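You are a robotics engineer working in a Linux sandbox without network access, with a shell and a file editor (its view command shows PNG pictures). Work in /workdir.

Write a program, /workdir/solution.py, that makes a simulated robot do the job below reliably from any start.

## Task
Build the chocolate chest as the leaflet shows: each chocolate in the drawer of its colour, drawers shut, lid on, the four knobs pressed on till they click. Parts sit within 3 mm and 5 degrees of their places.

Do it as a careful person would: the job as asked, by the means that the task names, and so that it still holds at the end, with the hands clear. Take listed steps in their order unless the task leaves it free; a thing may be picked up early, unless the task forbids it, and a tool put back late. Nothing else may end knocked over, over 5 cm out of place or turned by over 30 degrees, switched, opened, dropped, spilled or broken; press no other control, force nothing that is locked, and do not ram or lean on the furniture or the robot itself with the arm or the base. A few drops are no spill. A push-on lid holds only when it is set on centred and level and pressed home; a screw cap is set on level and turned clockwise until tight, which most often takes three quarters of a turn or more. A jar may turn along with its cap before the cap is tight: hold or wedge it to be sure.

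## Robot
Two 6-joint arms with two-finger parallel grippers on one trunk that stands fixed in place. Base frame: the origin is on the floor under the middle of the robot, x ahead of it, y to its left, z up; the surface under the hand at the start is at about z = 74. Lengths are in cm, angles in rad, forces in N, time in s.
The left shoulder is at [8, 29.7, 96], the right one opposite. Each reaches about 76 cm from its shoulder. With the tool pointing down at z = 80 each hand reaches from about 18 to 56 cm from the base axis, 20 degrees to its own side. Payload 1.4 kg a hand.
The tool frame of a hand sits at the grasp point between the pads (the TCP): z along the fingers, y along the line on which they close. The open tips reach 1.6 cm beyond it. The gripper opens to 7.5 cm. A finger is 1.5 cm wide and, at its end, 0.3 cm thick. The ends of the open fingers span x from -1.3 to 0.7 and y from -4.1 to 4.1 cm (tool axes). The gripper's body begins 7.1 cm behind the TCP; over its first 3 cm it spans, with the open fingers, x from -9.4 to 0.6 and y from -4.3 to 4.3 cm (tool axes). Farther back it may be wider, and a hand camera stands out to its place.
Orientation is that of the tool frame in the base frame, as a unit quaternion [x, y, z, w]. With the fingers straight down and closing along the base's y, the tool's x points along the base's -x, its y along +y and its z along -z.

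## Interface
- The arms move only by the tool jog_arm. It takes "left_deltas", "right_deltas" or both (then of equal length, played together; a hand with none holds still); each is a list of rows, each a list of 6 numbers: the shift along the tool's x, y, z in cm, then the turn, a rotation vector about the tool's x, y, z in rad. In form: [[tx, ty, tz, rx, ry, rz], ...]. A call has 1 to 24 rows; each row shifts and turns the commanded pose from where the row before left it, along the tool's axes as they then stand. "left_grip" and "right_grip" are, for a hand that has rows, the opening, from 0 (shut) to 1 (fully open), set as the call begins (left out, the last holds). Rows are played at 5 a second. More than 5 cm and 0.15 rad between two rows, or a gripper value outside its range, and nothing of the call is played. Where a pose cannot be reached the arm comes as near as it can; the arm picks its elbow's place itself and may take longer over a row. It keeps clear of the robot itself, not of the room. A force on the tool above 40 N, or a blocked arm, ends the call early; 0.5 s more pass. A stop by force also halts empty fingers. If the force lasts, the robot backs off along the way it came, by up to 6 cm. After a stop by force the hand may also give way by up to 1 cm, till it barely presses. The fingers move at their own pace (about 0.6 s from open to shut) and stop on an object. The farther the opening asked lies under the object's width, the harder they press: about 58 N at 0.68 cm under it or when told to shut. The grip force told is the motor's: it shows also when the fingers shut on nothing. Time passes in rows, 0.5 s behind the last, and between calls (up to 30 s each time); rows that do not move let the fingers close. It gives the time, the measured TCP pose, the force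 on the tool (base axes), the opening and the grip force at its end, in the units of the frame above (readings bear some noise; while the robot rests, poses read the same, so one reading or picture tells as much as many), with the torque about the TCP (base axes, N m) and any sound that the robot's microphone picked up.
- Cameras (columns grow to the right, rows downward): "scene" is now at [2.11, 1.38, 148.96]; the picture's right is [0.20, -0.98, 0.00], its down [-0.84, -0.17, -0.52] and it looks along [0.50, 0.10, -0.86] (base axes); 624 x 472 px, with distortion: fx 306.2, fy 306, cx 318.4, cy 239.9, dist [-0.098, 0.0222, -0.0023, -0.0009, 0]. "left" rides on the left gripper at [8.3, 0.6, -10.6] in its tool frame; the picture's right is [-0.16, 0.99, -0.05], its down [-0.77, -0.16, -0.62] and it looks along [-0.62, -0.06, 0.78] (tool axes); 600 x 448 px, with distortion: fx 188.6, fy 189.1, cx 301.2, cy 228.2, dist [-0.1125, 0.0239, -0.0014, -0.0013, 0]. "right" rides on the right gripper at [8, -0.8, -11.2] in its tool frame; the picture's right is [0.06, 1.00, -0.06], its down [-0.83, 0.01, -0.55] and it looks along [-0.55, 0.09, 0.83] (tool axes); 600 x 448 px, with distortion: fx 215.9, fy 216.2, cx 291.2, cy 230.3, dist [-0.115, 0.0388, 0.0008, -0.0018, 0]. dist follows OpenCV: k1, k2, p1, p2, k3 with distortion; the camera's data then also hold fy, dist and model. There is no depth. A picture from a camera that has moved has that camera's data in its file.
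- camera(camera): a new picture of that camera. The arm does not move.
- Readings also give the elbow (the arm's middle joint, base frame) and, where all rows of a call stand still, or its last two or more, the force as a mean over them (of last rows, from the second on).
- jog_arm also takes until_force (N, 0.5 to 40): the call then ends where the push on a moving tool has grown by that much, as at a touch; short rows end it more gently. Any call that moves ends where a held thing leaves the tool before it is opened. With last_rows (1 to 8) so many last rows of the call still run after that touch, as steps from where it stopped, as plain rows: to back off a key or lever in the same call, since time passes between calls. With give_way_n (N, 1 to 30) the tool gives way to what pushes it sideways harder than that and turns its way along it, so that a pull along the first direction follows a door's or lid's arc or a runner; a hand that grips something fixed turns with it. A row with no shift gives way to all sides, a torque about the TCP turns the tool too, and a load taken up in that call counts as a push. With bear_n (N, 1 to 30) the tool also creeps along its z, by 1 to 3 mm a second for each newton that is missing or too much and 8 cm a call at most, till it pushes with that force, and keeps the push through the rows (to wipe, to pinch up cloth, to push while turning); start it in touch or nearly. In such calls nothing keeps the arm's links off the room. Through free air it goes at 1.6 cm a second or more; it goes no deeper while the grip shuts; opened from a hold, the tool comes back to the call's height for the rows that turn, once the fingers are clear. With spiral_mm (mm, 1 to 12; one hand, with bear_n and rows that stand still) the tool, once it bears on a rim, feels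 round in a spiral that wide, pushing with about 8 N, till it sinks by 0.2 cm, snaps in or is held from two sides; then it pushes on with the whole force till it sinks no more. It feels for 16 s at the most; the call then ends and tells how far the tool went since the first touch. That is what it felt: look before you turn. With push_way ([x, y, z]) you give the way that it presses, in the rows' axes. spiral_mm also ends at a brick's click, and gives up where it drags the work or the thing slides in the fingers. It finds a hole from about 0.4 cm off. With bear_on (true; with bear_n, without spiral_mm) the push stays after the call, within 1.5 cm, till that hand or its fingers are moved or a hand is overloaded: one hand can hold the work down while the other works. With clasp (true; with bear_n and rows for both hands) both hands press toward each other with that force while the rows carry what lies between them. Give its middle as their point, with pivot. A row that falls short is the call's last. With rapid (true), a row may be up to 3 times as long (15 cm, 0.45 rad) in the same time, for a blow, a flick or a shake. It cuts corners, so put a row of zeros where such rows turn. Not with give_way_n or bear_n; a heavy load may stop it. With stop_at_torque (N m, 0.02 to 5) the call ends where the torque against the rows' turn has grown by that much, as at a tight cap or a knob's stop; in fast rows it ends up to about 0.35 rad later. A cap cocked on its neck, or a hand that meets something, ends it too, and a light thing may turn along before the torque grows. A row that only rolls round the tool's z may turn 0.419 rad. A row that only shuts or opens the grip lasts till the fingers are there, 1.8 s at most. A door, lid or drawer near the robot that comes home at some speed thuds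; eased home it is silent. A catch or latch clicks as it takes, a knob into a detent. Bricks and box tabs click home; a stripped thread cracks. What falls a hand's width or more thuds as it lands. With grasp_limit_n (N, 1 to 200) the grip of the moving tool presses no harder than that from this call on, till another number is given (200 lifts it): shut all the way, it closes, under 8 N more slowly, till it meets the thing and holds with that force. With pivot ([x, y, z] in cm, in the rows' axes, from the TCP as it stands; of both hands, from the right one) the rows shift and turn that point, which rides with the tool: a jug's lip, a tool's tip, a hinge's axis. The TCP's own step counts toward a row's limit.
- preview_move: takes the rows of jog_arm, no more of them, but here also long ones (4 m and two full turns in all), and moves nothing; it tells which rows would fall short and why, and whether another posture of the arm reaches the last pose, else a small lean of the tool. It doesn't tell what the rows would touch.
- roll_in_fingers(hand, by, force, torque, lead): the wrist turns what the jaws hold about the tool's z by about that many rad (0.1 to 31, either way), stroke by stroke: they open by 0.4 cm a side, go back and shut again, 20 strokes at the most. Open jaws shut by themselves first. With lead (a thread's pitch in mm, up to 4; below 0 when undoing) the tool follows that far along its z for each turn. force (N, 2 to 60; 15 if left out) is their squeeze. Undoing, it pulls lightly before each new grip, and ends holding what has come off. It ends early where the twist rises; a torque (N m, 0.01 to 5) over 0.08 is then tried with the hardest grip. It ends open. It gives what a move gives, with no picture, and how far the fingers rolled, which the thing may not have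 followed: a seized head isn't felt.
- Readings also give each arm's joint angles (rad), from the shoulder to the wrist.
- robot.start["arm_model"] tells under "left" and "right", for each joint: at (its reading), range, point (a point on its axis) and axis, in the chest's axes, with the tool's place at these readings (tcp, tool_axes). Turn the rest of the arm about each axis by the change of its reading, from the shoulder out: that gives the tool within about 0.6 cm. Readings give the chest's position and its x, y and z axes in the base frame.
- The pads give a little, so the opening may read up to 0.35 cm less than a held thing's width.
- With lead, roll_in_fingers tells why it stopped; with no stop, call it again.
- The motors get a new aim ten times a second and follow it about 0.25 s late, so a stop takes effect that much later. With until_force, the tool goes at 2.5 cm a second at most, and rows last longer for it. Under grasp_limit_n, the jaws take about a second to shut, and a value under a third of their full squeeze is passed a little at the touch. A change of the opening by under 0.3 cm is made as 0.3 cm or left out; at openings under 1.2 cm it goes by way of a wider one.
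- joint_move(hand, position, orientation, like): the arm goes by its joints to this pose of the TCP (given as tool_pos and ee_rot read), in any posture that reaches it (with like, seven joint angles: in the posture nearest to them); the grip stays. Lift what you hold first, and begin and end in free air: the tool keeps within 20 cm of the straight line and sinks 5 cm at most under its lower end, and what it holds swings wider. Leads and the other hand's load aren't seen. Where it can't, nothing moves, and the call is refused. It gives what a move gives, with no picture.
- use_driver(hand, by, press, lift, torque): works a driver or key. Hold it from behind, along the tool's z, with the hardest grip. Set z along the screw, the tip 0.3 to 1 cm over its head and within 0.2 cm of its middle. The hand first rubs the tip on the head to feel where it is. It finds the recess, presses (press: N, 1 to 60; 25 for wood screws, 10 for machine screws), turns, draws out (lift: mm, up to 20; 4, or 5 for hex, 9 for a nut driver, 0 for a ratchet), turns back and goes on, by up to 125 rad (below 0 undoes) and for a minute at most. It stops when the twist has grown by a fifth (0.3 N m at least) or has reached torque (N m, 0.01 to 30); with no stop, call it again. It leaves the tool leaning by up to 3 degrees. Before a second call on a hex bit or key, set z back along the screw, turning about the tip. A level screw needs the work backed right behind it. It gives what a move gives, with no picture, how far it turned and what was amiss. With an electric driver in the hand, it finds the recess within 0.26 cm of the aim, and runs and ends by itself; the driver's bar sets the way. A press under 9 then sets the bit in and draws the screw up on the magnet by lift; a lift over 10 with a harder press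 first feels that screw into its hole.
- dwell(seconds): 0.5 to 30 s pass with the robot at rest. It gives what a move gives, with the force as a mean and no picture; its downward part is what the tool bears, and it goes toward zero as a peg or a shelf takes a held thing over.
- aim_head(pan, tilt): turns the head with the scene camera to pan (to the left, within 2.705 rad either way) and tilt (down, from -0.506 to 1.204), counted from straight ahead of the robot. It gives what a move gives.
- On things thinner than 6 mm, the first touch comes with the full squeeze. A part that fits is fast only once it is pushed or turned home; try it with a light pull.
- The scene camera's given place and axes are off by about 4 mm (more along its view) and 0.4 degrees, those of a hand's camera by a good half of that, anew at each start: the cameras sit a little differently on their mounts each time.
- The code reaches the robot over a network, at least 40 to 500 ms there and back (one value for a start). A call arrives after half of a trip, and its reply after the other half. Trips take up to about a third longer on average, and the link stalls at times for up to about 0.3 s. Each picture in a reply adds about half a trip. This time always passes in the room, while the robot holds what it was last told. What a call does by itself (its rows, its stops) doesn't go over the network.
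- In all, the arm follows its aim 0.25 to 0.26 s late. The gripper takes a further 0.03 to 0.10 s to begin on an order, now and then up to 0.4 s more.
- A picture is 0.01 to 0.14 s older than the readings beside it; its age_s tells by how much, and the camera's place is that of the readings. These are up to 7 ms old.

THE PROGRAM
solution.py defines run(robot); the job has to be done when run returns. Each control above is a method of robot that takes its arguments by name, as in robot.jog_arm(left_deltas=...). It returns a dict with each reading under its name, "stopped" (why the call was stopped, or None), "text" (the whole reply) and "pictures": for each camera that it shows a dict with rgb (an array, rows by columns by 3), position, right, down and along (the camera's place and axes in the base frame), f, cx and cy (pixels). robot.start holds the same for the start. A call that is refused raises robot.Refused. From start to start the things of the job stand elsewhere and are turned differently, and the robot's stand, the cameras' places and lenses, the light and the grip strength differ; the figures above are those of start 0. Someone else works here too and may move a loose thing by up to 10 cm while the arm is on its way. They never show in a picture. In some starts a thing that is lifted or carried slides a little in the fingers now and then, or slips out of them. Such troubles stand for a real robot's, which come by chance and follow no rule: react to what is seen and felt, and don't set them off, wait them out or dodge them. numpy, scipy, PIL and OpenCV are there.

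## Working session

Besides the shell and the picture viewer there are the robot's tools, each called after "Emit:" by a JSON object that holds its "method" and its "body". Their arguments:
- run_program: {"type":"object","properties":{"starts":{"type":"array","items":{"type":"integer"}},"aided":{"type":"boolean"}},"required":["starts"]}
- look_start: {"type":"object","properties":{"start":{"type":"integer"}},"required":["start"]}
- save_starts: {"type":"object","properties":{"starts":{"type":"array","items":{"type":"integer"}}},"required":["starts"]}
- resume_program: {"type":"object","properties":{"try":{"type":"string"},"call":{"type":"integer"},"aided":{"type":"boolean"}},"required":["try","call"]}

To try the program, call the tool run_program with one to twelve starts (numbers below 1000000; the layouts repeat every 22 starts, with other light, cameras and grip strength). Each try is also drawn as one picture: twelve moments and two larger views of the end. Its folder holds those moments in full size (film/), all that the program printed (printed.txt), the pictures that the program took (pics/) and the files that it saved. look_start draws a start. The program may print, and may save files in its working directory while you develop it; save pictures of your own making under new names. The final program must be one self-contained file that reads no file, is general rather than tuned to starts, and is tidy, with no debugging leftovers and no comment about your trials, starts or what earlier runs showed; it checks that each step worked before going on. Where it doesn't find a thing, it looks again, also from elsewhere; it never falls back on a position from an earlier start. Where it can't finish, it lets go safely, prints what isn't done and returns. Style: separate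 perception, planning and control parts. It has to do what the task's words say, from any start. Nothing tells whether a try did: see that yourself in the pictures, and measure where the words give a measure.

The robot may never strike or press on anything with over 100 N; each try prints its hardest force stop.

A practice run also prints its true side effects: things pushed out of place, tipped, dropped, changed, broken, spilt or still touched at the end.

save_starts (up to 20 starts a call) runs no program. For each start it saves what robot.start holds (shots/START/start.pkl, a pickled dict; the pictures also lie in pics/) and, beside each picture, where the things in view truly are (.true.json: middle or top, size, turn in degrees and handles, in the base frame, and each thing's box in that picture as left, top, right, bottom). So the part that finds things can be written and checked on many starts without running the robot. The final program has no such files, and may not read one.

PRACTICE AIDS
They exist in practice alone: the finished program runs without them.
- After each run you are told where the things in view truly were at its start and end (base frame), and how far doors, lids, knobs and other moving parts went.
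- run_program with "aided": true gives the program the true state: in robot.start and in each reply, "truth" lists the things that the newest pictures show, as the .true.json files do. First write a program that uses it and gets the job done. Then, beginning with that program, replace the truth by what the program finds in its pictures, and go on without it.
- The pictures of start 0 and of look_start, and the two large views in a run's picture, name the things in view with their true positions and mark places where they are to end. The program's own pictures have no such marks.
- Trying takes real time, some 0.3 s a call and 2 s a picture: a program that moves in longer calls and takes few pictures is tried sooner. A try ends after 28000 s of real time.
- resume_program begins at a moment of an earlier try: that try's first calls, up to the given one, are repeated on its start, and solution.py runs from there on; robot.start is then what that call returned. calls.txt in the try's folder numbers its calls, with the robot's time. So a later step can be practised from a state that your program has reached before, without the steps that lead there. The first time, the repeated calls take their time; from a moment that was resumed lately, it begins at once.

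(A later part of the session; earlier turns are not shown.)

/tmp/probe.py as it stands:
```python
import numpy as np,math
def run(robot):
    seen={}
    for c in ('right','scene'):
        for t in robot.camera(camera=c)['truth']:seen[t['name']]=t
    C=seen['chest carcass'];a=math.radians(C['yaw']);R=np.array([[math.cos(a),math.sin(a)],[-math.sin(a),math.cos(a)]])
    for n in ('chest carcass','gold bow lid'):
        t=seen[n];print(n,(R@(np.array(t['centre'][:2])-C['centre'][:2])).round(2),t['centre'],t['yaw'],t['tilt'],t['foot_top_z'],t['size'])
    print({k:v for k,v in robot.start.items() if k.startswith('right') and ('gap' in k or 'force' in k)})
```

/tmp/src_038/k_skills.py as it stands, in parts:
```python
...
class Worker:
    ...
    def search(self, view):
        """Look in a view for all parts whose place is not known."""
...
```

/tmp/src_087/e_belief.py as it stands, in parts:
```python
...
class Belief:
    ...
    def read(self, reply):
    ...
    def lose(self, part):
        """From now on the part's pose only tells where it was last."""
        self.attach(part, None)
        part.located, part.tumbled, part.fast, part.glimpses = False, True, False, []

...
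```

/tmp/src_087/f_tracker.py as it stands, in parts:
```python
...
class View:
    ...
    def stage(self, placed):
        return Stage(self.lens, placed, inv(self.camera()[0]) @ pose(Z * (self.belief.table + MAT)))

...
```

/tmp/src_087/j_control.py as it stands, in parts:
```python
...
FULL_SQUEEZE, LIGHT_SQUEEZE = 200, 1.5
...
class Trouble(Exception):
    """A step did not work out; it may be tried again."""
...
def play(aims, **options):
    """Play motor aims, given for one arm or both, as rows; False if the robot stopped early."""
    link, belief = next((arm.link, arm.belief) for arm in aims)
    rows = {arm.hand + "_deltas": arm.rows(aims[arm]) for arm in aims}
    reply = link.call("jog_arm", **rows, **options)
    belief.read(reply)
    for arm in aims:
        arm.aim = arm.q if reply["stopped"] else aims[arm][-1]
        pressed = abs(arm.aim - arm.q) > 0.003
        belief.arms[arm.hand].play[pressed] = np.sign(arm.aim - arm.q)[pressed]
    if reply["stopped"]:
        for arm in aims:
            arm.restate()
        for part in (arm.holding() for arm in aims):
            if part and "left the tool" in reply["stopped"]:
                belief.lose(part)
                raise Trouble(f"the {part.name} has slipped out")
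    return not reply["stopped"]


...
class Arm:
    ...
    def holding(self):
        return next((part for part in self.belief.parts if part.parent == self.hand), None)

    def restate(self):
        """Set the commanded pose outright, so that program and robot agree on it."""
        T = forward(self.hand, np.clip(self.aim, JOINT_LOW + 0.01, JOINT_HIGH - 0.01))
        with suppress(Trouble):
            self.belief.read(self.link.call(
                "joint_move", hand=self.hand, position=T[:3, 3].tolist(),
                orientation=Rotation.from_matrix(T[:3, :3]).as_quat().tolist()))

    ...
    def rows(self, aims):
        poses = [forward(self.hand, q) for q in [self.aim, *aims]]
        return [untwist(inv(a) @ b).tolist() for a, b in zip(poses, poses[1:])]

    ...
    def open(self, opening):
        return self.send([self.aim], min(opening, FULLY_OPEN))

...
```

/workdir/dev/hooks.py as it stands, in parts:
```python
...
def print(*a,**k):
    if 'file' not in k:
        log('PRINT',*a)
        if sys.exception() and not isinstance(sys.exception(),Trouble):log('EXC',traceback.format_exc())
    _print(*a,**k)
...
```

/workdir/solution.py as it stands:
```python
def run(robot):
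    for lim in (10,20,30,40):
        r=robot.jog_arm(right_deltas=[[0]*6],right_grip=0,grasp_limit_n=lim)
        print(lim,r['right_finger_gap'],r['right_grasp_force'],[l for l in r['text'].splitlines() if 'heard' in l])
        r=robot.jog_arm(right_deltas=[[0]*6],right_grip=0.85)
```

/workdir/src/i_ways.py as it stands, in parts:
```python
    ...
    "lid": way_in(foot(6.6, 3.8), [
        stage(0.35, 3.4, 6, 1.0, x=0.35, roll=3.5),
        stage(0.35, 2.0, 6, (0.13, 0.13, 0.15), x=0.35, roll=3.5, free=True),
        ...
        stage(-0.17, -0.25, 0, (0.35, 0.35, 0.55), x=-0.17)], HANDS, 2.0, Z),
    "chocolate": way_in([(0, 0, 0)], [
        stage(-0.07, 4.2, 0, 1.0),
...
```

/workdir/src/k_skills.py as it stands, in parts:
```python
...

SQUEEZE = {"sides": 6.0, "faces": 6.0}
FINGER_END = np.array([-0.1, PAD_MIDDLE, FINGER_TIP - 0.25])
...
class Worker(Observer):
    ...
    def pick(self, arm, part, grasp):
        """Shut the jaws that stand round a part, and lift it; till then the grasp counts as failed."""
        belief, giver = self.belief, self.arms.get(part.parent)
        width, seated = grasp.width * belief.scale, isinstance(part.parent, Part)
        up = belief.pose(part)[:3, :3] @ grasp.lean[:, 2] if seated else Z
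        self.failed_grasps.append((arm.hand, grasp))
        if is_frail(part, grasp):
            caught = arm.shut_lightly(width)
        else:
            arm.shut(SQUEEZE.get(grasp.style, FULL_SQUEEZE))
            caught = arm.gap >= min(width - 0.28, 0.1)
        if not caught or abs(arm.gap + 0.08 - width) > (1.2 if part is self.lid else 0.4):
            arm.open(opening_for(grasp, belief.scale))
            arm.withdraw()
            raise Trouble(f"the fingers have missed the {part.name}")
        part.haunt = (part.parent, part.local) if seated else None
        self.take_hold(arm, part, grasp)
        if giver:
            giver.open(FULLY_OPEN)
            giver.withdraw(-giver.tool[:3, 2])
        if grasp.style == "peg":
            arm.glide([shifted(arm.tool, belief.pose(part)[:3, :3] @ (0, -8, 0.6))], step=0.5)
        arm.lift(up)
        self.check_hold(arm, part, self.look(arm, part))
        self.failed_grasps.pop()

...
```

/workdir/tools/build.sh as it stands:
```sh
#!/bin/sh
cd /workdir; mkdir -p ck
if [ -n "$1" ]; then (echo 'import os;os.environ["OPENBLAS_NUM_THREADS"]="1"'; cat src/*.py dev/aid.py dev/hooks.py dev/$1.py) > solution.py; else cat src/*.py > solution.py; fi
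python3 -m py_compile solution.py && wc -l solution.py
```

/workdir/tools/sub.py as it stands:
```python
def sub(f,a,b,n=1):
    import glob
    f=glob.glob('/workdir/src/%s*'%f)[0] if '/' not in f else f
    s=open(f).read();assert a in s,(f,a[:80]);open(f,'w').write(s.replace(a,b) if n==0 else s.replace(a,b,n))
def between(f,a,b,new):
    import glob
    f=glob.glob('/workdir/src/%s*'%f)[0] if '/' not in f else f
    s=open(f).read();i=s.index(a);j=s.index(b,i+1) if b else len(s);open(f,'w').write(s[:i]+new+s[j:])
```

```bash
cd /workdir; cp /tmp/probe.py solution.py; cat dev/x18.py; cat /tmp/ls.py; cat dev/hooks.py | head -120
```

```text
def experiment(job,name):
    try:
        for n,step in list(enumerate(job.steps))[int(name)+1:][:1]:
            job.persist(job.fit,step);checkpoint(job,str(n))
    except Trouble as t:print(t)
TRIES=5
import glob,re,sys
kind=sys.argv[1];first={'knob':0.85,'drawer':0.5,'chocolate':3.4,'lid':1.8,'shelf':5.55,'divider':4.1}[kind]
for f in sorted(glob.glob('runs/%s/log.txt'%sys.argv[2])):
    out=[];k=0;g=''
    for l in open(f):
        m=re.search(r'PICK (\w+ )?%s (\w+) \w+ \[[^\]]*\] (-?\d+)'%kind,l)
        if m:k=0;g='|'+m.group(2)[0]+m.group(3)
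        m=re.search(r'STEER (\w+ )?%s \[([^\]]*)\] (True|False) \[([^\]]*)\]'%kind,l)
        if m:
            y,z=map(float,m.group(2).split());e=list(map(float,m.group(4).split()))
            if abs(z-first)<0.01:out+=[g]*bool(g)+['%.1f'%(e[0]+0.4*(0,1,-1,2,-2)[k%5])];k+=1;n=0;g=''
            n+=1
            if m.group(3)=='False':out[-1]+='x%d'%n
    if out:print(f.split('/')[1].replace('_start',' '),*out,end=' ;; ')

import pickle,os,time,sys,traceback
class Spy:
    def __init__(s,robot):s.r=robot;s.start=robot.start;s.Refused=robot.Refused;s.n=0;s.clock=robot.start.get('clock',0);s.truth=None
    def __getattr__(s,k):
        if k.startswith('__'):raise AttributeError(k)
        def f(**kw):
            s.n+=1
            try:r=getattr(s.r,k)(**kw)
            except s.Refused as e:s.n-=1;log('REFUSED',k,e);raise
            s.clock=r.get('clock',s.clock);s.truth=r.get('truth',s.truth) if k=='camera' else s.truth
            if k!='camera':s.last=r
            if k=='camera':s.sum=int(np.asarray(r['pictures'][kw['camera']]['rgb']).sum(dtype='i8'))
            if r.get('stopped'):log('STOP',r['stopped'][:150])
            extra=[l for l in r['text'].split('\n') if l and not l.startswith(('clock','left','right','chest','head'))]
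            if extra and k!='camera' and not r.get('stopped') and not (len(extra)==1 and 'stops so far' in extra[0]):log('TEXT',' | '.join(extra)[:260])
            return r
        return f
SPY=None
def log(*a):
    with open('log.txt','a') as f:print('[%d %.0fs]'%(SPY.n,SPY.clock),*[round(float(x),2) if isinstance(x,(float,np.floating)) else x for x in a],file=f)
def mm(T):return (untwist(T)*([10]*3+[57.3]*3)).round(1)
_track=track
def track(view,focus=(),**kw):
    B=view.belief;C0=view.camera()[0];before={p:p.local.copy() for p in focus}
    _track(view,focus,**kw)
    if view.name!='scene':
        log('look',view.name[0],mm(inv(C0)@view.camera()[0]),sum(f.good for f in view.fits.values()),*['| %s %s'%(p.name,'%d %.2f %.2f %.2f %s'%(f.good,f.support,f.fill,f.shown,mm(inv(before[p])@p.local)) if (f:=view.fits.get(p)) else 'unseen') for p in dict.fromkeys(focus)])
    dump(view,focus)
def dump(view,focus):
    B=view.belief;os.makedirs('ov',exist_ok=True)
    placed=view.bodies()
    pickle.dump((view.name,view.lens.gain,view.told,inv(view.camera()[0])@pose(Z*(B.table+MAT)),B.arms[view.name].gap if view.name!='scene' else 0,
        [((k.kind,k.flavour) if isinstance(k,Part) else k,T,s,view.confirms(k),k in view.fits,k in focus) for k,(sh,T,s) in placed.items() if isinstance(k,Part) or k==view.name],SPY.sum,view.camera()[0],SPY.truth),open('ov/%03d.pkl'%SPY.n,'wb'))
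def wrap_method(cls,name,pre=None,post=None):
    f=getattr(cls,name)
    def g(s,*a,**k):
        if pre:pre(s,*a,**k)
        r=f(s,*a,**k)
        if post:post(s,r,*a,**k)
        return r
    g.__name__=name;setattr(cls,name,g)
wrap_method(Worker,'approach',lambda s,a,p,g:log('PICK',p.name,a.hand,g.style,g.point,g.pitch,round(57.3*norm(rot_log(g.lean))),'at',where(s.belief,p)))
wrap_method(Worker,'take_hold',lambda s,a,p,g:log('gap',a.gap,'of',g.width*s.belief.scale,SPY.last[a.hand+'_grasp_force']))
wrap_method(Worker,'set_down',lambda s,a,p,T:log('SETDOWN',p.name,T[:2,3].round(),round(math.degrees(yaw_of(T))),T[2,:3].round(1)))
wrap_method(Observer,'survey',None,lambda s,r:log('SURVEY missing',[p.name for p in s.belief.parts if not p.located],'wall',s.belief.walls[0],'off',offs(s.belief)))
wrap_method(Observer,'look_at',lambda s,p,*a,**k:log('LOOKAT',p.round()))
def where(B,p):
    T=B.pose(p);return '%s %d up %s'%((T[:3,3]-Z*B.table).round(1),math.degrees(yaw_of(T)),T[2,:3].round(1))
def offs(B):
    L=parse_truth(SPY.truth or []);out=[]
    for p in B.located():
        m=apply(B.pose(p),p.shape.middle*B.scale);c=[(norm(m-t['centre']),T) for k,T,t in L if k==p.name]
        if c:
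            d,T=min(c,key=lambda x:x[0]);a=0 if p.is_round else abs(math.degrees(wrap(yaw_of(T)-yaw_of(B.pose(p)),math.pi*(1+(p.kind=='carcass')))))
            if d>1.5 or a>12:out.append('%s %.1f %d'%(p.name,d,a))
    return out
_mo=make_out
def make_out(view,part,table,spot=None):
    t=time.process_time();r=_mo(view,part,table,spot);seen={}
    for g in sorted(part.glimpses[0] if part.glimpses else [],key=lambda g:-g.score):seen.setdefault('askew' if g.askew else '%d%d%d'%tuple(g.pose[2,:3].round()),round(float(g.score),2))
    m=apply(view.belief.pose(part),part.shape.middle);tr=sorted([(round(float(norm(m-t['centre'])),1),t['yaw'],t['tilt']) for k,T,t in parse_truth(SPY.truth or []) if k==part.name])[:1]
    log('FIND',part.name,r,*([view.fits[part].merit,where(view.belief,part)] if r else []),*['%s:%s'%x for x in seen.items()],'%.0fs'%(time.process_time()-t),'true',*tr)
    dump(view,[part])
    return r
def true_seat(job,step):
    L=parse_truth(SPY.truth or []);B=job.belief;C=[T for k,T,t in L if k=='carcass']
    if not C:return
    want=B.scaled(step.seat) if step.parent is job.carcass else B.scaled([s.seat for s in job.steps if s.part is step.parent][0])@B.scaled(step.seat)
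    want=apply(want,step.part.shape.middle*B.scale)
    c=[((apply(inv(C[0]),t['centre'])-want)*10,t['tilt']) for k,T,t in L if k==step.part.name]
    if c:e,t=min(c,key=lambda x:norm(x[0]));log('TRUE',step.part.name,e.round(1),t)
def _steer(s,r,arm,p,par,local,pts,step):
    pl=s.place_on(par,local);R=s.belief.pose(par)[:3,:3];k=s.belief.scale
    e=(apply(s.belief.pose(p),pts*k)-apply(pl,pts*k))@R*10
    log('STEER',p.name,step.offset[1:3,3],r,e[0].round(1),e[-1].round(1),'F',np.round(SPY.last[arm.hand+'_ft_force']))
wrap_method(Fitter,'steer',None,_steer)
wrap_method(Fitter,'insert',None,lambda s,r,st:log('INSERTED',st.part.name,mm(inv(s.belief.scaled(st.seat))@st.part.local)))
wrap_method(Fitter,'push_home',None,lambda s,r,st:log('SHUT',st.part.name,mm(inv(s.belief.scaled(st.seat))@st.part.local)))
wrap_method(Builder,'fit',None,lambda s,r,st:true_seat(s,st))
wrap_method(Arm,'relax',lambda s:log('RELAX',s.hand,((s.aim-s.q)*1000).round()))
def _glide(s,r,poses,*a,**k):
    q=s.motors(poses[-1])
    log('  glide',s.hand[0],r,'left',mm(inv(poses[-1])@s.tool),'aim-q',((s.aim-s.q)*1000).round().astype(int),'way',getattr(s,'way',np.zeros(6)).astype(int),'dq',None if q is None else ((q-s.q)*1000).round().astype(int),'q2 %.2f'%s.q[2])
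wrap_method(Arm,'glide',None,_glide)
wrap_method(Arm,'nudge',None,lambda s,r,T,c:_glide(s,'nudge',[T]))
_print=print
def print(*a,**k):
    if 'file' not in k:
        log('PRINT',*a)
        if sys.exception() and not isinstance(sys.exception(),Trouble):log('EXC',traceback.format_exc())
    _print(*a,**k)
def checkpoint(job,name):
    job.arms['left'].send([job.arms['left'].aim]);job.link.robot=None
    class P(pickle.Pickler):
        def persistent_id(s,o):
            return o.__name__ if isinstance(o,type) and globals().get(o.__name__) is o and (o is Step or o.__module__==Part.__module__) else None
    f='/workdir/ck/%.1f_%.2f.pkl'%(SPY.clock,SPY.last['left_tool_pos'][0]);P(open(f,'wb')).dump((job,name,SPY.n))
    job.link.robot=SPY
    log('CHECKPOINT',name)
def refresh(job):
    for p in job.belief.parts:p.shape=shape_of(p.kind,p.flavour);[p.__dict__.setdefault(k,v) for k,v in vars(Part(p.kind,p.flavour)).items()]
    d=[s.part.flavour for s in job.steps if s.part.kind=='drawer'];job.steps=job.leaflet_steps([d[1],d[0],d[3],d[2]])
def restore(robot):
    import glob
    class U(pickle.Unpickler):
        def persistent_load(s,n):return globals()[n]
    key=lambda f:(lambda c,x:abs(c-robot.start['clock'])+5*abs(x-robot.start['left_tool_pos'][0]))(*map(float,os.path.basename(f)[:-4].split('_')))
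    f=min(sorted(glob.glob('/workdir/ck/*.pkl'),key=os.path.getmtime)[::-1],key=key);job,name,SPY.n=U(open(f,'rb')).load();log('RESTORED',f,name,key(f))
    job.link.robot=SPY;refresh(job)
    return job,name
def run(robot):
    global SPY
    SPY=Spy(robot);t0=time.process_time()
    job,name=restore(robot) if robot.start.get('clock',0)>1 else (Builder(SPY),None)
    try:experiment(job,name)
    except Exception:
        log(traceback.format_exc());_print(traceback.format_exc()[-700:])
    _print('cpu %.0f calls %d'%(time.process_time()-t0,SPY.n))
_clasp=clasp
```

Emit:
{"method": "resume_program", "body": {"try": "087_start501", "call": 658, "aided": true}}

```text
start 501: the program ran to its end; ended at 1097 s after 2 calls; force stops 0; side effects: chest lid broken; chest lid is still touched; picture: runs/094_start501/film.png
truly, at the start (base frame, cm): chest carcass middle [41.7, 21.4, 77.2], turned -100.0 degrees; gold divider middle [53.8, 59.6, 75.2], turned 5.0 degrees; white shelf insert middle [28.5, 60.0, 74.8], turned 145.0 degrees; gold bow lid middle [46.2, -4.3, 74.5], turned -53.0 degrees; green paper drawer middle [54.5, 40.3, 74.5], turned -107.0 degrees; green foil chocolate middle [42.4, 7.9, 74.1], turned 39.0 degrees; blue paper drawer middle [44.3, 41.9, 74.5], turned -122.0 degrees; blue foil chocolate middle [57.9, 12.0, 74.1], turned 99.0 degrees; purple paper drawer middle [52.0, 50.4, 74.5], turned -66.0 degrees; purple foil chocolate middle [53.0, 13.5, 74.1], turned -36.0 degrees; red paper drawer middle [42.2, 50.5, 74.5], turned -60.0 degrees; red foil chocolate middle [61.8, 15.9, 74.1], turned 51.0 degrees; gold drawer knob middle [58.7, 6.7, 73.9], turned 140.0 degrees; gold drawer knob middle [61.8, 26.5, 73.9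], turned -156.0 degrees; gold drawer knob middle [60.7, 22.1, 73.9], turned 38.0 degrees; gold drawer knob middle [56.2, 33.2, 73.9], turned 172.0 degrees
truly, at the end (base frame, cm): chest carcass middle [42.9, -3.0, 77.2], turned -132.0 degrees; gold divider middle [43.1, -3.2, 75.4], turned -132.0 degrees; white shelf insert middle [43.1, -3.2, 78.7], turned 49.0 degrees; gold bow lid middle [43.1, -3.6, 84.0], turned -132.0 degrees; green paper drawer middle [44.7, -0.8, 75.3], turned -132.0 degrees; blue paper drawer middle [40.9, -5.0, 75.3], turned -132.0 degrees; blue foil chocolate middle [41.1, -5.3, 75.1], turned 39.0 degrees; purple paper drawer middle [44.6, -0.7, 78.8], turned -132.0 degrees; purple foil chocolate middle [44.7, -0.8, 78.6], turned 26.0 degrees; red paper drawer middle [40.9, -5.0, 78.8], turned -132.0 degrees; red foil chocolate middle [41.3, -5.3, 78.6], turned 106.0 degrees; gold drawer knob middle [58.7, 6.7, 73.9], turned 140.0 degrees; gold drawer knob middle [61.8, 26.5, 73.9], turned -156.0 degrees; gold drawer knob middle [60.7, 22.1, 73.9], turned 38.0 degrees; gold drawer knob middle [56.2, 33.2, 73.9], turned 172.0 degrees; blue card pack middle [83.3, -9.9, 74.5], turned -74.0 degrees
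chest carcass [0. 0.] [42.9, -3.0, 77.2] -132.0 0 [73.0, 81.3] [13.8, 8.5, 8.3]
gold bow lid [0.31 0.55] [43.1, -3.6, 84.0] -132.0 5 [81.9, 86.0] [12.6, 7.4, 2.9]
{'right_ft_force': [0.4, -0.6, -0.7], 'right_finger_gap': 3.13, 'right_grasp_force': 58.8}
```

```bash
cd /workdir; sed -n 100,152p src/h_planning.py; cat tools/sub.py; grep -n "def lose" -A12 src/e_belief.py; grep -n "PARKED" src/*.py | head -3
```

```text
    return q if q is not None and q[2] > -1.2 + margin and abs(q[4]) < 1.3 else None


# =============================================================================
# Planning 2: grasps, and ways to get a part from one grasp to another
# =============================================================================

PAD_POINT = np.array([-0.1, PAD_MIDDLE, 0.85])
ON_THE_SIDE = [rot_x(rad(angle)) for angle in (90, 108, -108)]
WORK_DEPTH = 65


def pinches(style, points, closing, width, spare, pitches, cost=0.0, leans=(0,), short=0.0, press=None):
    """Grasps that close along `closing` on each point, pitched about that axis by some degrees.

    A lean tips the pads out of true as they close, for more reach; the part then follows them.
    The pads stay `short` of the point. Before they close they move on by `press`, into touch.
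    """
    for point, side, pitch, lean in itertools.product(points, (1, -1), pitches, leans):
        heading = math.atan2(-side * closing[0], side * closing[1])
        axes = tool_axes(heading, rad(pitch), side * closing[2] * QUARTER)
        yield SimpleNamespace(style=style, point=point - axes[:, 2] * short, width=width, spare=spare,
                              axes=axes, heading=heading, pitch=pitch, press=press,
                              lean=rot_exp(np.cross(Z, closing) * rad(lean)),
                              cost=cost + 0.25 * abs(lean) + 0.03 * lean ** 2)


_, PEG_GRASP = pinches("peg", [(0, -4.45, 1.45)], X, 0.4, 2.4, (42,), press=0.35 * Y)


@lru_cache(maxsize=None)
def upright_grasps(kind):
    slopes = (-25, 0, 15, 30, 42, 53)
    if kind == "carcass":
        sides = [(x, y, 7.9) for x in (-6.31, 6.31) for y in (-1.2, 1.0)]
        return [*pinches("wall", sides, X, 0.32, 2.5, slopes, 0.3),
                *pinches("wall", [(x, 3.66, 7.9) for x in (-3, 0, 3)], Y, 0.32, 2.5, slopes),
                *pinches("wall", [(x, 0, 8.95) for x in (-6.31, 6.31)], X, 0.32, 2.0, slopes, 2.3),
                *pinches("wall", [(x, 3.66, 8.95) for x in (-2, 2)], Y, 0.32, 2.0, slopes, 2.0)]
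    if kind == "divider":
        return [*pinches("faces", [(0, y, 2.7) for y in (-2.3, -1.2, 0, 1.2, 2.3)], X, 0.28, 2.0,
                         (20, 30, 42), leans=(0, -4, 4, -8, 8, -11, 11, -14, 14))]
    if kind == "drawer":
        return [*pinches("sides", [(0, y, 1.7) for y in (-2.8, 0, 2.5)], X, 5.33, 2.0, slopes + (36,)),
                *pinches("wall", [(x, 0, 2.3) for x in (-2.56, 2.56)], X, 0.2, 2.0, slopes, 0.7),
                *pinches("wall", [(0, 3.28, 2.3)], Y, 0.2, 2.0, slopes, 0.7),
                *pinches("wall", [(0, -3.22, 3.0)], Y, 0.32, 1.6, slopes, 2.0)]
    if kind == "shelf":
        return [*pinches("middle", [(0, y, 2.4) for y in (-1.2, 0, 1.2)], X, 0.72, 2.5, slopes),
                *pinches("wall", [(x, 0, 2.4) for x in (-5.97, 5.97)], X, 0.2, 2.0, slopes, 1.0),
                *pinches("ends", [(0, 0, 2.4)], Y, 6.42, 2.0, slopes, 1.5)]
    point, width, spare, slopes = {"lid": (2.15 * Z, 3.6, 3.4, (0, 15, 30, 42)),
                                   "chocolate": (1.6 * Z, 2.72, 1.8, (0, 10, 20, 30, 42)),
def sub(f,a,b,n=1):
    import glob
    f=glob.glob('/workdir/src/%s*'%f)[0] if '/' not in f else f
    s=open(f).read();assert a in s,(f,a[:80]);open(f,'w').write(s.replace(a,b) if n==0 else s.replace(a,b,n))
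def between(f,a,b,new):
    import glob
    f=glob.glob('/workdir/src/%s*'%f)[0] if '/' not in f else f
    s=open(f).read();i=s.index(a);j=s.index(b,i+1) if b else len(s);open(f,'w').write(s[:i]+new+s[j:])
211:    def lose(self, part):
212-        """From now on the part's pose only tells where it was last."""
213-        self.attach(part, None)
214-        part.located, part.tumbled, part.fast, part.glimpses = False, True, False, []
215-
216-    def attach(self, part, parent):
217-        """Let the part ride on another parent from now on, without moving it."""
218-        (T, J), (carrier, carrier_J) = self.frame(part), self.frame(parent)
219-        change = np.eye(len(self.mean))
220-        change[self.slots[part]] = adjoint(inv(pose(T[:3, 3], carrier[:3, :3]))) @ (J - carrier_J)
221-        self.cov = change @ self.cov @ change.T
222-        part.parent, part.local = parent, inv(carrier) @ T
src/h_planning.py:7:PARKED = {hand: np.array([0.65 * side, -0.75, 0.15, -0.2, 0, 0]) for hand, side in zip(HANDS, (1, -1))}
src/k_skills.py:27:            if abs(self.arms[hand].q - PARKED[hand]).max() > 0.1:
src/k_skills.py:28:                self.arms[hand].travel(PARKED[hand])
```

```bash
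cd /workdir; python3 - <<'E'
import glob,re,collections
F=collections.defaultdict(list)
for f in glob.glob('runs/*/log.txt'):
    k=None
    for l in open(f):
        m=re.search(r'PICK (?:\w+ )?(lid|shelf|carcass|knob|drawer|divider|chocolate) \w+ (\w+)',l)
        if m:k=m.groups()
        m=re.search(r'\] gap (\S+) of (\S+) (\S+)',l)
        if m and k:F[k].append(float(m.group(3)))
import numpy as np
for k,v in F.items():print(k,len(v),np.percentile(v,[0,10,50,90,100]).round(1))
E
```

```text
('carcass', 'wall') 165 [42.4 50.4 57.  59.9 60.6]
('divider', 'faces') 131 [ 3.8  5.1  6.9 50.9 59.2]
('drawer', 'sides') 517 [ 3.2  4.6  7.3  9.3 22.1]
('knob', 'round') 541 [49.4 50.2 56.4 59.9 60.8]
('chocolate', 'round') 595 [ 0.4  1.6  3.7  5.9 22.8]
('shelf', 'middle') 126 [49.6 50.4 56.5 60.  60.9]
('drawer', 'wall') 10 [49.9 52.4 53.2 58.  60.2]
('drawer', 'peg') 8 [45.2 51.8 57.4 59.5 60.4]
('lid', 'round') 112 [49.3 51.3 57.6 59.9 60.5]
('divider', 'edges') 23 [ 0.   3.8  6.8 13.8 23.6]
('shelf', 'wall') 4 [53.3 53.8 56.4 58.3 58.4]
```

```bash
cd /workdir; python3 - <<'E'
exec(open('tools/sub.py').read())
sub('j_','''    rows = {arm.hand + "_deltas": arm.rows(aims[arm]) for arm in aims}
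''','''    rows = {arm.hand + "_deltas": arm.rows(aims[arm]) for arm in aims}
    gaps = {arm: arm.gap for arm in aims}
''')
between('j_','''        for part in (arm.holding() for arm in aims):''','''    return not reply["stopped"]''','''        for arm in aims:
            if arm.holding() and "left the tool" in reply["stopped"]:
                arm.check_slip(gaps[arm])
''')
sub('j_','''    def restate(self):''','''    def check_slip(self, former_gap):
        """The robot may report a slip while the jaws still press on the part; they decide."""
        if self.gap < max(former_gap - 0.3, 0.3) or self.squeeze < 0.5:
            part = self.holding()
            self.belief.lose(part)
            self.open(max(self.gap, 0) + 0.5)
            raise Trouble(f"the {part.name} has slipped out")

    def restate(self):''')
sub('k_','SQUEEZE = {"sides": 6.0, "faces": 6.0}','SQUEEZE = {("drawer", "sides"): 6, ("divider", "faces"): 6, ("lid", "round"): 20, ("shelf", "middle"): 30}')
sub('k_','SQUEEZE.get(grasp.style, FULL_SQUEEZE)','SQUEEZE.get((part.kind, grasp.style), FULL_SQUEEZE)')
between('i_','''        stage(0.35, 3.4, 6, 1.0, x=0.35''','''    "chocolate": way_in''','''        stage(0.35, 3.5, 7, 1.0, x=0.35, roll=4),
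        stage(0.35, 2.15, 7, 0.13, x=0.35, roll=4, free=True),
        stage(0.35, 1.25, 7, 0.3, x=0.35, roll=4),
        stage(-0.2, 1.22, 7, 0.35, x=-0.2, roll=4),
        stage(-0.17, -0.25, 0, (0.45, 0.45, 0.55), x=-0.17)], HANDS, 2.0, Z, (0, 0, 0.1)),
''')
E
grep -n "def check_slip" -B3 -A10 src/j_control.py; sed -n '/^def play/,/^def clasp/p' src/j_control.py; awk 'length>105' src/*.py; tools/build.sh x3; cat dev/x3.py; grep -h "CHECKPOINT 9\b" runs/08[3-8]_*/log.txt /dev/null -H
```

```text
105-    def holding(self):
106-        return next((part for part in self.belief.parts if part.parent == self.hand), None)
107-
108:    def check_slip(self, former_gap):
109-        """The robot may report a slip while the jaws still press on the part; they decide."""
110-        if self.gap < max(former_gap - 0.3, 0.3) or self.squeeze < 0.5:
111-            part = self.holding()
112-            self.belief.lose(part)
113-            self.open(max(self.gap, 0) + 0.5)
114-            raise Trouble(f"the {part.name} has slipped out")
115-
116-    def restate(self):
117-        """Set the commanded pose outright, so that program and robot agree on it."""
118-        T = forward(self.hand, np.clip(self.aim, JOINT_LOW + 0.01, JOINT_HIGH - 0.01))
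def play(aims, **options):
    """Play motor aims, given for one arm or both, as rows; False if the robot stopped early."""
    link, belief = next((arm.link, arm.belief) for arm in aims)
    rows = {arm.hand + "_deltas": arm.rows(aims[arm]) for arm in aims}
    gaps = {arm: arm.gap for arm in aims}
    reply = link.call("jog_arm", **rows, **options)
    belief.read(reply)
    for arm in aims:
        arm.aim = arm.q if reply["stopped"] else aims[arm][-1]
        pressed = abs(arm.aim - arm.q) > 0.003
        belief.arms[arm.hand].play[pressed] = np.sign(arm.aim - arm.q)[pressed]
    if reply["stopped"]:
        for arm in aims:
            arm.restate()
        for arm in aims:
            if arm.holding() and "left the tool" in reply["stopped"]:
                arm.check_slip(gaps[arm])
    return not reply["stopped"]


def clasp(rest, forces):
SQUEEZE = {("drawer", "sides"): 6, ("divider", "faces"): 6, ("lid", "round"): 20, ("shelf", "middle"): 30}
3414 solution.py
def experiment(job,name):
    if name is None:
        job.persist(job.prepare);log(job.belief.scale,job.belief.table);checkpoint(job,'-1')
    try:
        for n,step in list(enumerate(job.steps))[int(name)+1 if name else 0:]:
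            job.persist(job.fit,step);checkpoint(job,str(n))
        job.persist(job.check_front);[true_seat(job,s) for s in job.steps];print('DONE')
    except Trouble as t:print(t)
    job.clear_hands()
TRIES=4
runs/083_start1037/log.txt:[659 1049s] CHECKPOINT 9
runs/084_start1034/log.txt:[788 1148s] CHECKPOINT 9
runs/084_start1038/log.txt:[863 1253s] CHECKPOINT 9
runs/084_start1039/log.txt:[646 880s] CHECKPOINT 9
runs/084_start1040/log.txt:[739 1259s] CHECKPOINT 9
runs/084_start1048/log.txt:[860 1259s] CHECKPOINT 9
runs/084_start1050/log.txt:[710 1270s] CHECKPOINT 9
runs/084_start1052/log.txt:[694 908s] CHECKPOINT 9
runs/085_start1041/log.txt:[625 862s] CHECKPOINT 9
runs/086_start1042/log.txt:[753 1000s] CHECKPOINT 9
runs/086_start1043/log.txt:[676 1070s] CHECKPOINT 9
runs/086_start1044/log.txt:[724 1206s] CHECKPOINT 9
runs/086_start1045/log.txt:[664 1059s] CHECKPOINT 9
runs/086_start1046/log.txt:[656 1253s] CHECKPOINT 9
runs/086_start1047/log.txt:[637 871s] CHECKPOINT 9
runs/088_start501/log.txt:[643 1063s] CHECKPOINT 9
```

```bash
cd /workdir; python3 - <<'E'
exec(open('tools/sub.py').read())
sub('k_','SQUEEZE = {("drawer", "sides"): 6, ("divider", "faces"): 6, ("lid", "round"): 20, ("shelf", "middle"): 30}','''SQUEEZE = {("drawer", "sides"): 6, ("divider", "faces"): 6, ("lid", "round"): 20,
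           ("shelf", "middle"): 30}''')
E
tools/build.sh x3; python3 tools/lint.py
```

```text
3415 solution.py
unused local axes gravity_torques
unused local centres gravity_torques
unused local weights gravity_torques
unused local on_face hull
unused local z finger_solids
unused local depth outline
unused local scale guesses
unused local least_overlap guesses
unused local middle half_turns
unused local chart read_leaflet
unused local point upright_grasps
unused local width upright_grasps
unused local spare upright_grasps
unused local points turning_grasps
unused local width turning_grasps
unused local length turning_grasps
unused local c plan_transfer
unused local T stroke_ways
unused local touch plan_stroke
unused local R plan_stroke
unused local zone in_the_way
unused local cost best
unused local count clasp
unused local back travel
unused local height lift
unused local active nudge
unused local wanted nudge
unused local T truth_scale
unused local B track
unused local before track
unused local sh dump
unused local m offs
unused local m make_out
unused local T make_out
unused globals ['CAMERA_CUT', 'PALETTE', '_', 'grid', 'overlay', 'truth_scale']
unused methods ['persistent_id', 'persistent_load'] unused attrs []
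unknown attrs ['play']
long lines 87 276
```

Emit:
{"method": "run_program", "body": {"starts": [1051,1060,1053,1054,1055,1056], "aided": true}}

```text
start 1051: the program ran to its end; ended at 1450 s after 979 calls; force stops 0; side effects: none; picture: runs/095_start1051/film.png
truly, at the start (base frame, cm): chest carcass middle [41.7, 21.4, 77.2], turned -100.0 degrees; gold divider middle [53.8, 59.6, 75.2], turned 5.0 degrees; white shelf insert middle [28.5, 60.0, 74.8], turned 145.0 degrees; gold bow lid middle [46.2, -4.3, 74.5], turned -53.0 degrees; green paper drawer middle [54.5, 40.3, 74.5], turned -107.0 degrees; green foil chocolate middle [42.4, 7.9, 74.1], turned 39.0 degrees; blue paper drawer middle [44.3, 41.9, 74.5], turned -122.0 degrees; blue foil chocolate middle [57.9, 12.0, 74.1], turned 99.0 degrees; purple foil chocolate middle [53.0, 13.5, 74.1], turned -36.0 degrees; red paper drawer middle [42.2, 50.5, 74.5], turned -60.0 degrees; red foil chocolate middle [61.8, 15.9, 74.1], turned 51.0 degrees; gold drawer knob middle [58.7, 6.7, 73.9], turned 140.0 degrees; gold drawer knob middle [61.8, 26.5, 73.9], turned -156.0 degrees; gold drawer knob middle [60.7, 22.1, 73.9], turned 38.0 degrees; gold drawer knob middle [56.2, 33.2, 73.9], turned 172.0 degrees; large white cake slice middle [52.1, -56.2, 76.2], turned -73.0 degrees
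truly, at the end (base frame, cm): chest carcass middle [42.3, -2.1, 77.2], turned -131.0 degrees; gold divider middle [42.5, -2.3, 75.4], turned -131.0 degrees; white shelf insert middle [42.5, -2.3, 78.7], turned 49.0 degrees; gold bow lid middle [42.5, -2.2, 82.0], turned -130.0 degrees; green paper drawer middle [44.1, 0.2, 75.3], turned -131.0 degrees; green foil chocolate middle [44.4, 0.0, 75.1], turned -37.0 degrees; blue paper drawer middle [40.4, -4.2, 75.3], turned -131.0 degrees; blue foil chocolate middle [40.5, -4.3, 75.1], turned 167.0 degrees; purple paper drawer middle [44.0, 0.1, 78.8], turned -131.0 degrees; red paper drawer middle [40.3, -4.3, 78.8], turned -131.0 degrees; gold drawer knob middle [41.3, 2.6, 75.3], turned 49.0 degrees; gold drawer knob middle [37.5, -1.8, 75.3], turned 49.0 degrees; gold drawer knob middle [37.4, -1.9, 78.8], turned 49.0 degrees; gold drawer knob middle [41.2, 2.5, 78.8], turned -131.0 degrees
Setback: the red drawer has slipped out.
Setback: the red drawer has slipped out.
DONE
cpu 147 calls 979

start 1060: the program ran to its end; ended at 860 s after 303 calls; force stops 1, the hardest at 40 N; side effects: none; picture: runs/095_start1060/film.png
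truly, at the start (base frame, cm): chest carcass middle [52.6, 11.1, 79.3], turned -16.0 degrees; gold divider middle [64.8, 43.4, 77.1], turned -14.0 degrees; white shelf insert middle [32.1, 10.7, 76.6], turned -120.0 degrees; gold bow lid middle [52.7, 46.5, 76.3], turned 7.0 degrees; red paper drawer middle [52.1, 34.4, 76.3], turned -104.0 degrees; red foil chocolate middle [61.2, -14.9, 75.8], turned -151.0 degrees; purple paper drawer middle [65.9, 19.2, 76.3], turned -78.0 degrees; purple foil chocolate middle [56.0, -6.8, 75.8], turned -24.0 degrees; green paper drawer middle [66.7, 33.2, 76.3], turned -101.0 degrees; green foil chocolate middle [43.8, -13.5, 75.8], turned -85.0 degrees; blue paper drawer middle [51.3, 24.6, 76.3], turned -83.0 degrees; blue foil chocolate middle [50.5, -0.6, 75.8], turned -17.0 degrees; gold drawer knob middle [45.1, -24.2, 75.6], turned -68.0 degrees; gold drawer knob middle [33.7, -4.4, 75.6], turned -57.0 degrees; gold drawer knob middle [46.0, -3.6, 75.6], turned 4.0 degrees; gold drawer knob middle [42.6, 33.2, 75.6], turned 140.0 degrees
truly, at the end (base frame, cm): chest carcass middle [43.8, 5.1, 79.3], turned -122.0 degrees; gold divider middle [54.2, -30.0, 76.5], turned 177.0 degrees; white shelf insert middle [32.1, -16.4, 76.6], turned 180.0 degrees; gold bow lid middle [52.7, 46.5, 76.3], turned 7.0 degrees; red paper drawer middle [52.1, 34.4, 76.3], turned -104.0 degrees; red foil chocolate middle [61.2, -14.9, 75.8], turned -151.0 degrees; purple paper drawer middle [65.9, 19.2, 76.3], turned -78.0 degrees; purple foil chocolate middle [56.0, -6.8, 75.8], turned -24.0 degrees; green paper drawer middle [66.7, 33.2, 76.3], turned -101.0 degrees; green foil chocolate middle [43.8, -13.5, 75.8], turned -85.0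 degrees; blue paper drawer middle [51.3, 24.6, 76.3], turned -83.0 degrees; blue foil chocolate middle [50.5, -0.6, 75.8], turned -17.0 degrees; gold drawer knob middle [45.1, -24.2, 75.6], turned -68.0 degrees; gold drawer knob middle [33.7, -4.4, 75.6], turned -57.0 degrees; gold drawer knob middle [30.3, 23.5, 75.6], turned 37.0 degrees; gold drawer knob middle [42.6, 33.2, 75.6], turned 140.0 degrees
Setback: the divider has slipped out.
Setback: the divider is not to be seen.
Setback: the divider is not to be seen.
Setback: the divider is not to be seen.
too many setbacks in one step
cpu 381 calls 303

start 1053: the program ran to its end; ended at 1863 s after 1200 calls; force stops 0; side effects: none; picture: runs/095_start1053/film.png
truly, at the start (base frame, cm): chest carcass middle [50.0, 13.1, 79.3], turned -41.0 degrees; gold divider middle [55.4, 47.4, 77.1], turned 8.0 degrees; white shelf insert middle [36.2, 50.1, 76.6], turned 56.0 degrees; gold bow lid middle [49.6, -31.3, 76.3], turned -148.0 degrees; red paper drawer middle [48.9, 40.1, 76.4], turned 94.0 degrees; red foil chocolate middle [46.2, -5.2, 75.9], turned -160.0 degrees; green paper drawer middle [49.0, 31.4, 76.4], turned -58.0 degrees; green foil chocolate middle [52.8, 0.1, 75.9], turned -1.0 degrees; blue paper drawer middle [60.4, 35.7, 76.4], turned 114.0 degrees; blue foil chocolate middle [55.7, -6.5, 75.9], turned -86.0 degrees; purple paper drawer middle [68.5, 15.4, 76.4], turned -99.0 degrees; purple foil chocolate middle [66.8, -5.6, 75.9], turned 14.0 degrees; gold drawer knob middle [35.1, 8.4, 75.7], turned 148.0 degrees; gold drawer knob middle [38.9, 15.0, 75.7], turned -27.0 degrees; gold drawer knob middle [36.9, -4.1, 75.7], turned -82.0 degrees; gold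 drawer knob middle [69.1, 7.8, 75.7], turned 14.0 degrees
truly, at the end (base frame, cm): chest carcass middle [39.5, -5.2, 79.3], turned -136.0 degrees; gold divider middle [39.6, -5.4, 77.3], turned -137.0 degrees; white shelf insert middle [39.6, -5.4, 81.0], turned 43.0 degrees; gold bow lid middle [39.6, -5.4, 84.6], turned -137.0 degrees; red paper drawer middle [41.7, -2.9, 77.2], turned -136.0 degrees; red foil chocolate middle [41.9, -3.0, 77.0], turned 110.0 degrees; green paper drawer middle [37.0, -7.3, 77.2], turned -136.0 degrees; green foil chocolate middle [37.2, -7.5, 77.0], turned 78.0 degrees; blue paper drawer middle [41.6, -2.9, 81.0], turned -136.0 degrees; purple paper drawer middle [37.0, -7.3, 81.0], turned -137.0 degrees; gold drawer knob middle [38.9, 0.1, 77.2], turned 44.0 degrees; gold drawer knob middle [38.8, 0.0, 81.0], turned -136.0 degrees; gold drawer knob middle [34.2, -4.3, 77.2], turned 44.0 degrees; gold drawer knob middle [34.2, -4.3, 81.0], turned -137.0 degrees
Setback: the red drawer has slipped out.
Setback: the knob has slipped out.
Setback: the knob has slipped out.
DONE
cpu 122 calls 1200

start 1054: the program ran to its end; ended at 1857 s after 1042 calls; force stops 0; side effects: none; picture: runs/095_start1054/film.png
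truly, at the start (base frame, cm): chest carcass middle [32.6, 10.3, 77.8], turned -94.0 degrees; gold divider middle [59.8, 48.4, 75.8], turned -9.0 degrees; white shelf insert middle [28.1, -23.5, 75.4], turned 13.0 degrees; gold bow lid middle [37.3, 56.4, 75.1], turned 166.0 degrees; green paper drawer middle [45.5, 44.0, 75.2], turned 95.0 degrees; green foil chocolate middle [40.7, 3.1, 74.7], turned 118.0 degrees; red paper drawer middle [42.3, 31.3, 75.2], turned -98.0 degrees; red foil chocolate middle [57.9, 6.0, 74.7], turned 8.0 degrees; blue paper drawer middle [66.5, 34.9, 75.2], turned 98.0 degrees; blue foil chocolate middle [63.2, 15.8, 74.7], turned -144.0 degrees; purple paper drawer middle [48.0, 20.0, 75.2], turned -122.0 degrees; purple foil chocolate middle [37.5, -6.4, 74.7], turned 113.0 degrees; gold drawer knob middle [53.1, 3.5, 74.5], turned 85.0 degrees; gold drawer knob middle [62.0, 6.9, 74.5], turned -134.0 degrees; gold drawer knob middle [51.9, -20.8, 74.5], turned -48.0 degrees; gold drawer knob middle [44.8, -9.9, 74.5], turned 168.0 degrees
truly, at the end (base frame, cm): chest carcass middle [42.6, 3.6, 77.8], turned -125.0 degrees; gold divider middle [42.7, 3.5, 76.0], turned -125.0 degrees; white shelf insert middle [42.8, 3.5, 79.4], turned 55.0 degrees; gold bow lid middle [42.8, 3.5, 82.7], turned 55.0 degrees; green paper drawer middle [44.2, 6.1, 75.9], turned -125.0 degrees; red paper drawer middle [40.8, 1.3, 75.9], turned -125.0 degrees; blue paper drawer middle [44.1, 6.1, 79.4], turned -125.0 degrees; purple paper drawer middle [40.9, 1.4, 79.4], turned -125.0 degrees; gold drawer knob middle [41.1, 8.2, 75.9], turned 56.0 degrees; gold drawer knob middle [41.1, 8.2, 79.4], turned 55.0 degrees; gold drawer knob middle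 [37.8, 3.5, 79.4], turned -125.0 degrees; gold drawer knob middle [37.7, 3.4, 75.9], turned -125.0 degrees
Setback: the divider has slipped out.
DONE
cpu 175 calls 1042

start 1055: the program ran to its end; ended at 1614 s after 947 calls; force stops 0; side effects: none; picture: runs/095_start1055/film.png
truly, at the start (base frame, cm): chest carcass middle [48.7, 11.6, 78.2], turned -117.0 degrees; gold divider middle [56.2, 46.8, 76.2], turned -4.0 degrees; white shelf insert middle [39.6, -20.1, 75.8], turned 7.0 degrees; gold bow lid middle [33.3, 41.7, 75.5], turned -116.0 degrees; green paper drawer middle [46.1, 27.3, 75.5], turned -108.0 degrees; green foil chocolate middle [40.6, 11.3, 75.1], turned 118.0 degrees; blue paper drawer middle [43.8, 34.8, 75.5], turned -79.0 degrees; blue foil chocolate middle [54.4, -15.7, 75.1], turned 165.0 degrees; purple paper drawer middle [62.6, 17.3, 75.5], turned -56.0 degrees; purple foil chocolate middle [37.5, 14.8, 75.1], turned 1.0 degrees; red paper drawer middle [35.6, 28.5, 75.5], turned -121.0 degrees; red foil chocolate middle [48.0, -12.1, 75.1], turned 115.0 degrees; gold drawer knob middle [61.4, 10.4, 74.9], turned -105.0 degrees; gold drawer knob middle [60.1, -4.8, 74.9], turned 3.0 degrees; gold drawer knob middle [63.5, 5.3, 74.9], turned -6.0 degrees; gold drawer knob middle [51.5, -6.5, 74.9], turned 81.0 degrees
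truly, at the end (base frame, cm): chest carcass middle [40.3, -5.0, 78.2], turned -133.0 degrees; gold divider middle [40.5, -5.1, 76.4], turned -133.0 degrees; white shelf insert middle [40.5, -5.1, 79.8], turned 47.0 degrees; gold bow lid middle [40.6, -5.1, 83.1], turned -133.0 degrees; green paper drawer middle [42.1, -2.6, 76.3], turned -132.0 degrees; blue paper drawer middle [38.3, -6.9, 76.3], turned -132.0 degrees; purple paper drawer middle [42.2, -2.7, 79.8], turned -133.0 degrees; red paper drawer middle [38.2, -7.0, 79.8], turned -133.0 degrees; gold drawer knob middle [39.4, -0.1, 79.8], turned -133.0 degrees; gold drawer knob middle [39.4, -0.1, 76.3], turned -132.0 degrees; gold drawer knob middle [35.5, -4.4, 76.3], turned -132.0 degrees; gold drawer knob middle [35.5, -4.4, 79.8], turned 47.0 degrees
Setback: the knob has slipped out.
DONE
cpu 90 calls 947

start 1056: the program ran to its end; ended at 2037 s after 1293 calls; force stops 0; side effects: none; picture: runs/095_start1056/film.png
truly, at the start (base frame, cm): chest carcass middle [50.6, 8.3, 78.6], turned 124.0 degrees; gold divider middle [64.2, 48.1, 76.4], turned -6.0 degrees; white shelf insert middle [51.2, 55.6, 75.9], turned -113.0 degrees; gold bow lid middle [52.1, -21.5, 75.6], turned 166.0 degrees; red paper drawer middle [64.4, 26.1, 75.7], turned -115.0 degrees; red foil chocolate middle [63.4, -7.0, 75.2], turned -81.0 degrees; purple paper drawer middle [51.9, 42.6, 75.7], turned 68.0 degrees; purple foil chocolate middle [58.6, 21.2, 75.2], turned -68.0 degrees; green paper drawer middle [49.4, 22.2, 75.7], turned -105.0 degrees; green foil chocolate middle [31.7, 33.2, 75.2], turned 94.0 degrees; blue paper drawer middle [66.4, 36.7, 75.7], turned 83.0 degrees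; blue foil chocolate middle [63.3, 7.7, 75.2], turned 151.0 degrees; gold drawer knob middle [38.7, 13.2, 75.0], turned 74.0 degrees; gold drawer knob middle [69.9, 19.5, 75.0], turned -83.0 degrees; gold drawer knob middle [51.7, 28.5, 75.0], turned -90.0 degrees; gold drawer knob middle [31.8, -1.9, 75.0], turned -34.0 degrees
truly, at the end (base frame, cm): chest carcass middle [40.0, -4.8, 78.6], turned -133.0 degrees; gold divider middle [40.1, -5.0, 76.6], turned -133.0 degrees; white shelf insert middle [40.1, -5.0, 80.2], turned 47.0 degrees; gold bow lid middle [40.1, -4.9, 83.8], turned -132.0 degrees; red paper drawer middle [41.9, -2.5, 76.5], turned -133.0 degrees; red foil chocolate middle [42.0, -2.6, 76.3], turned 170.0 degrees; purple paper drawer middle [37.7, -7.0, 76.5], turned -133.0 degrees; purple foil chocolate middle [38.0, -7.1, 76.3], turned -19.0 degrees; green paper drawer middle [41.9, -2.5, 80.3], turned -132.0 degrees; blue paper drawer middle [37.7, -7.1, 80.3], turned -132.0 degrees; gold drawer knob middle [34.7, -4.3, 76.5], turned 47.0 degrees; gold drawer knob middle [38.9, 0.2, 80.3], turned -132.0 degrees; gold drawer knob middle [34.7, -4.3, 80.3], turned 48.0 degrees; gold drawer knob middle [38.9, 0.3, 76.5], turned -133.0 degrees
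Setback: the hand does not get to the divider.
Setback: the shelf does not go in.
DONE
cpu 102 calls 1293
```

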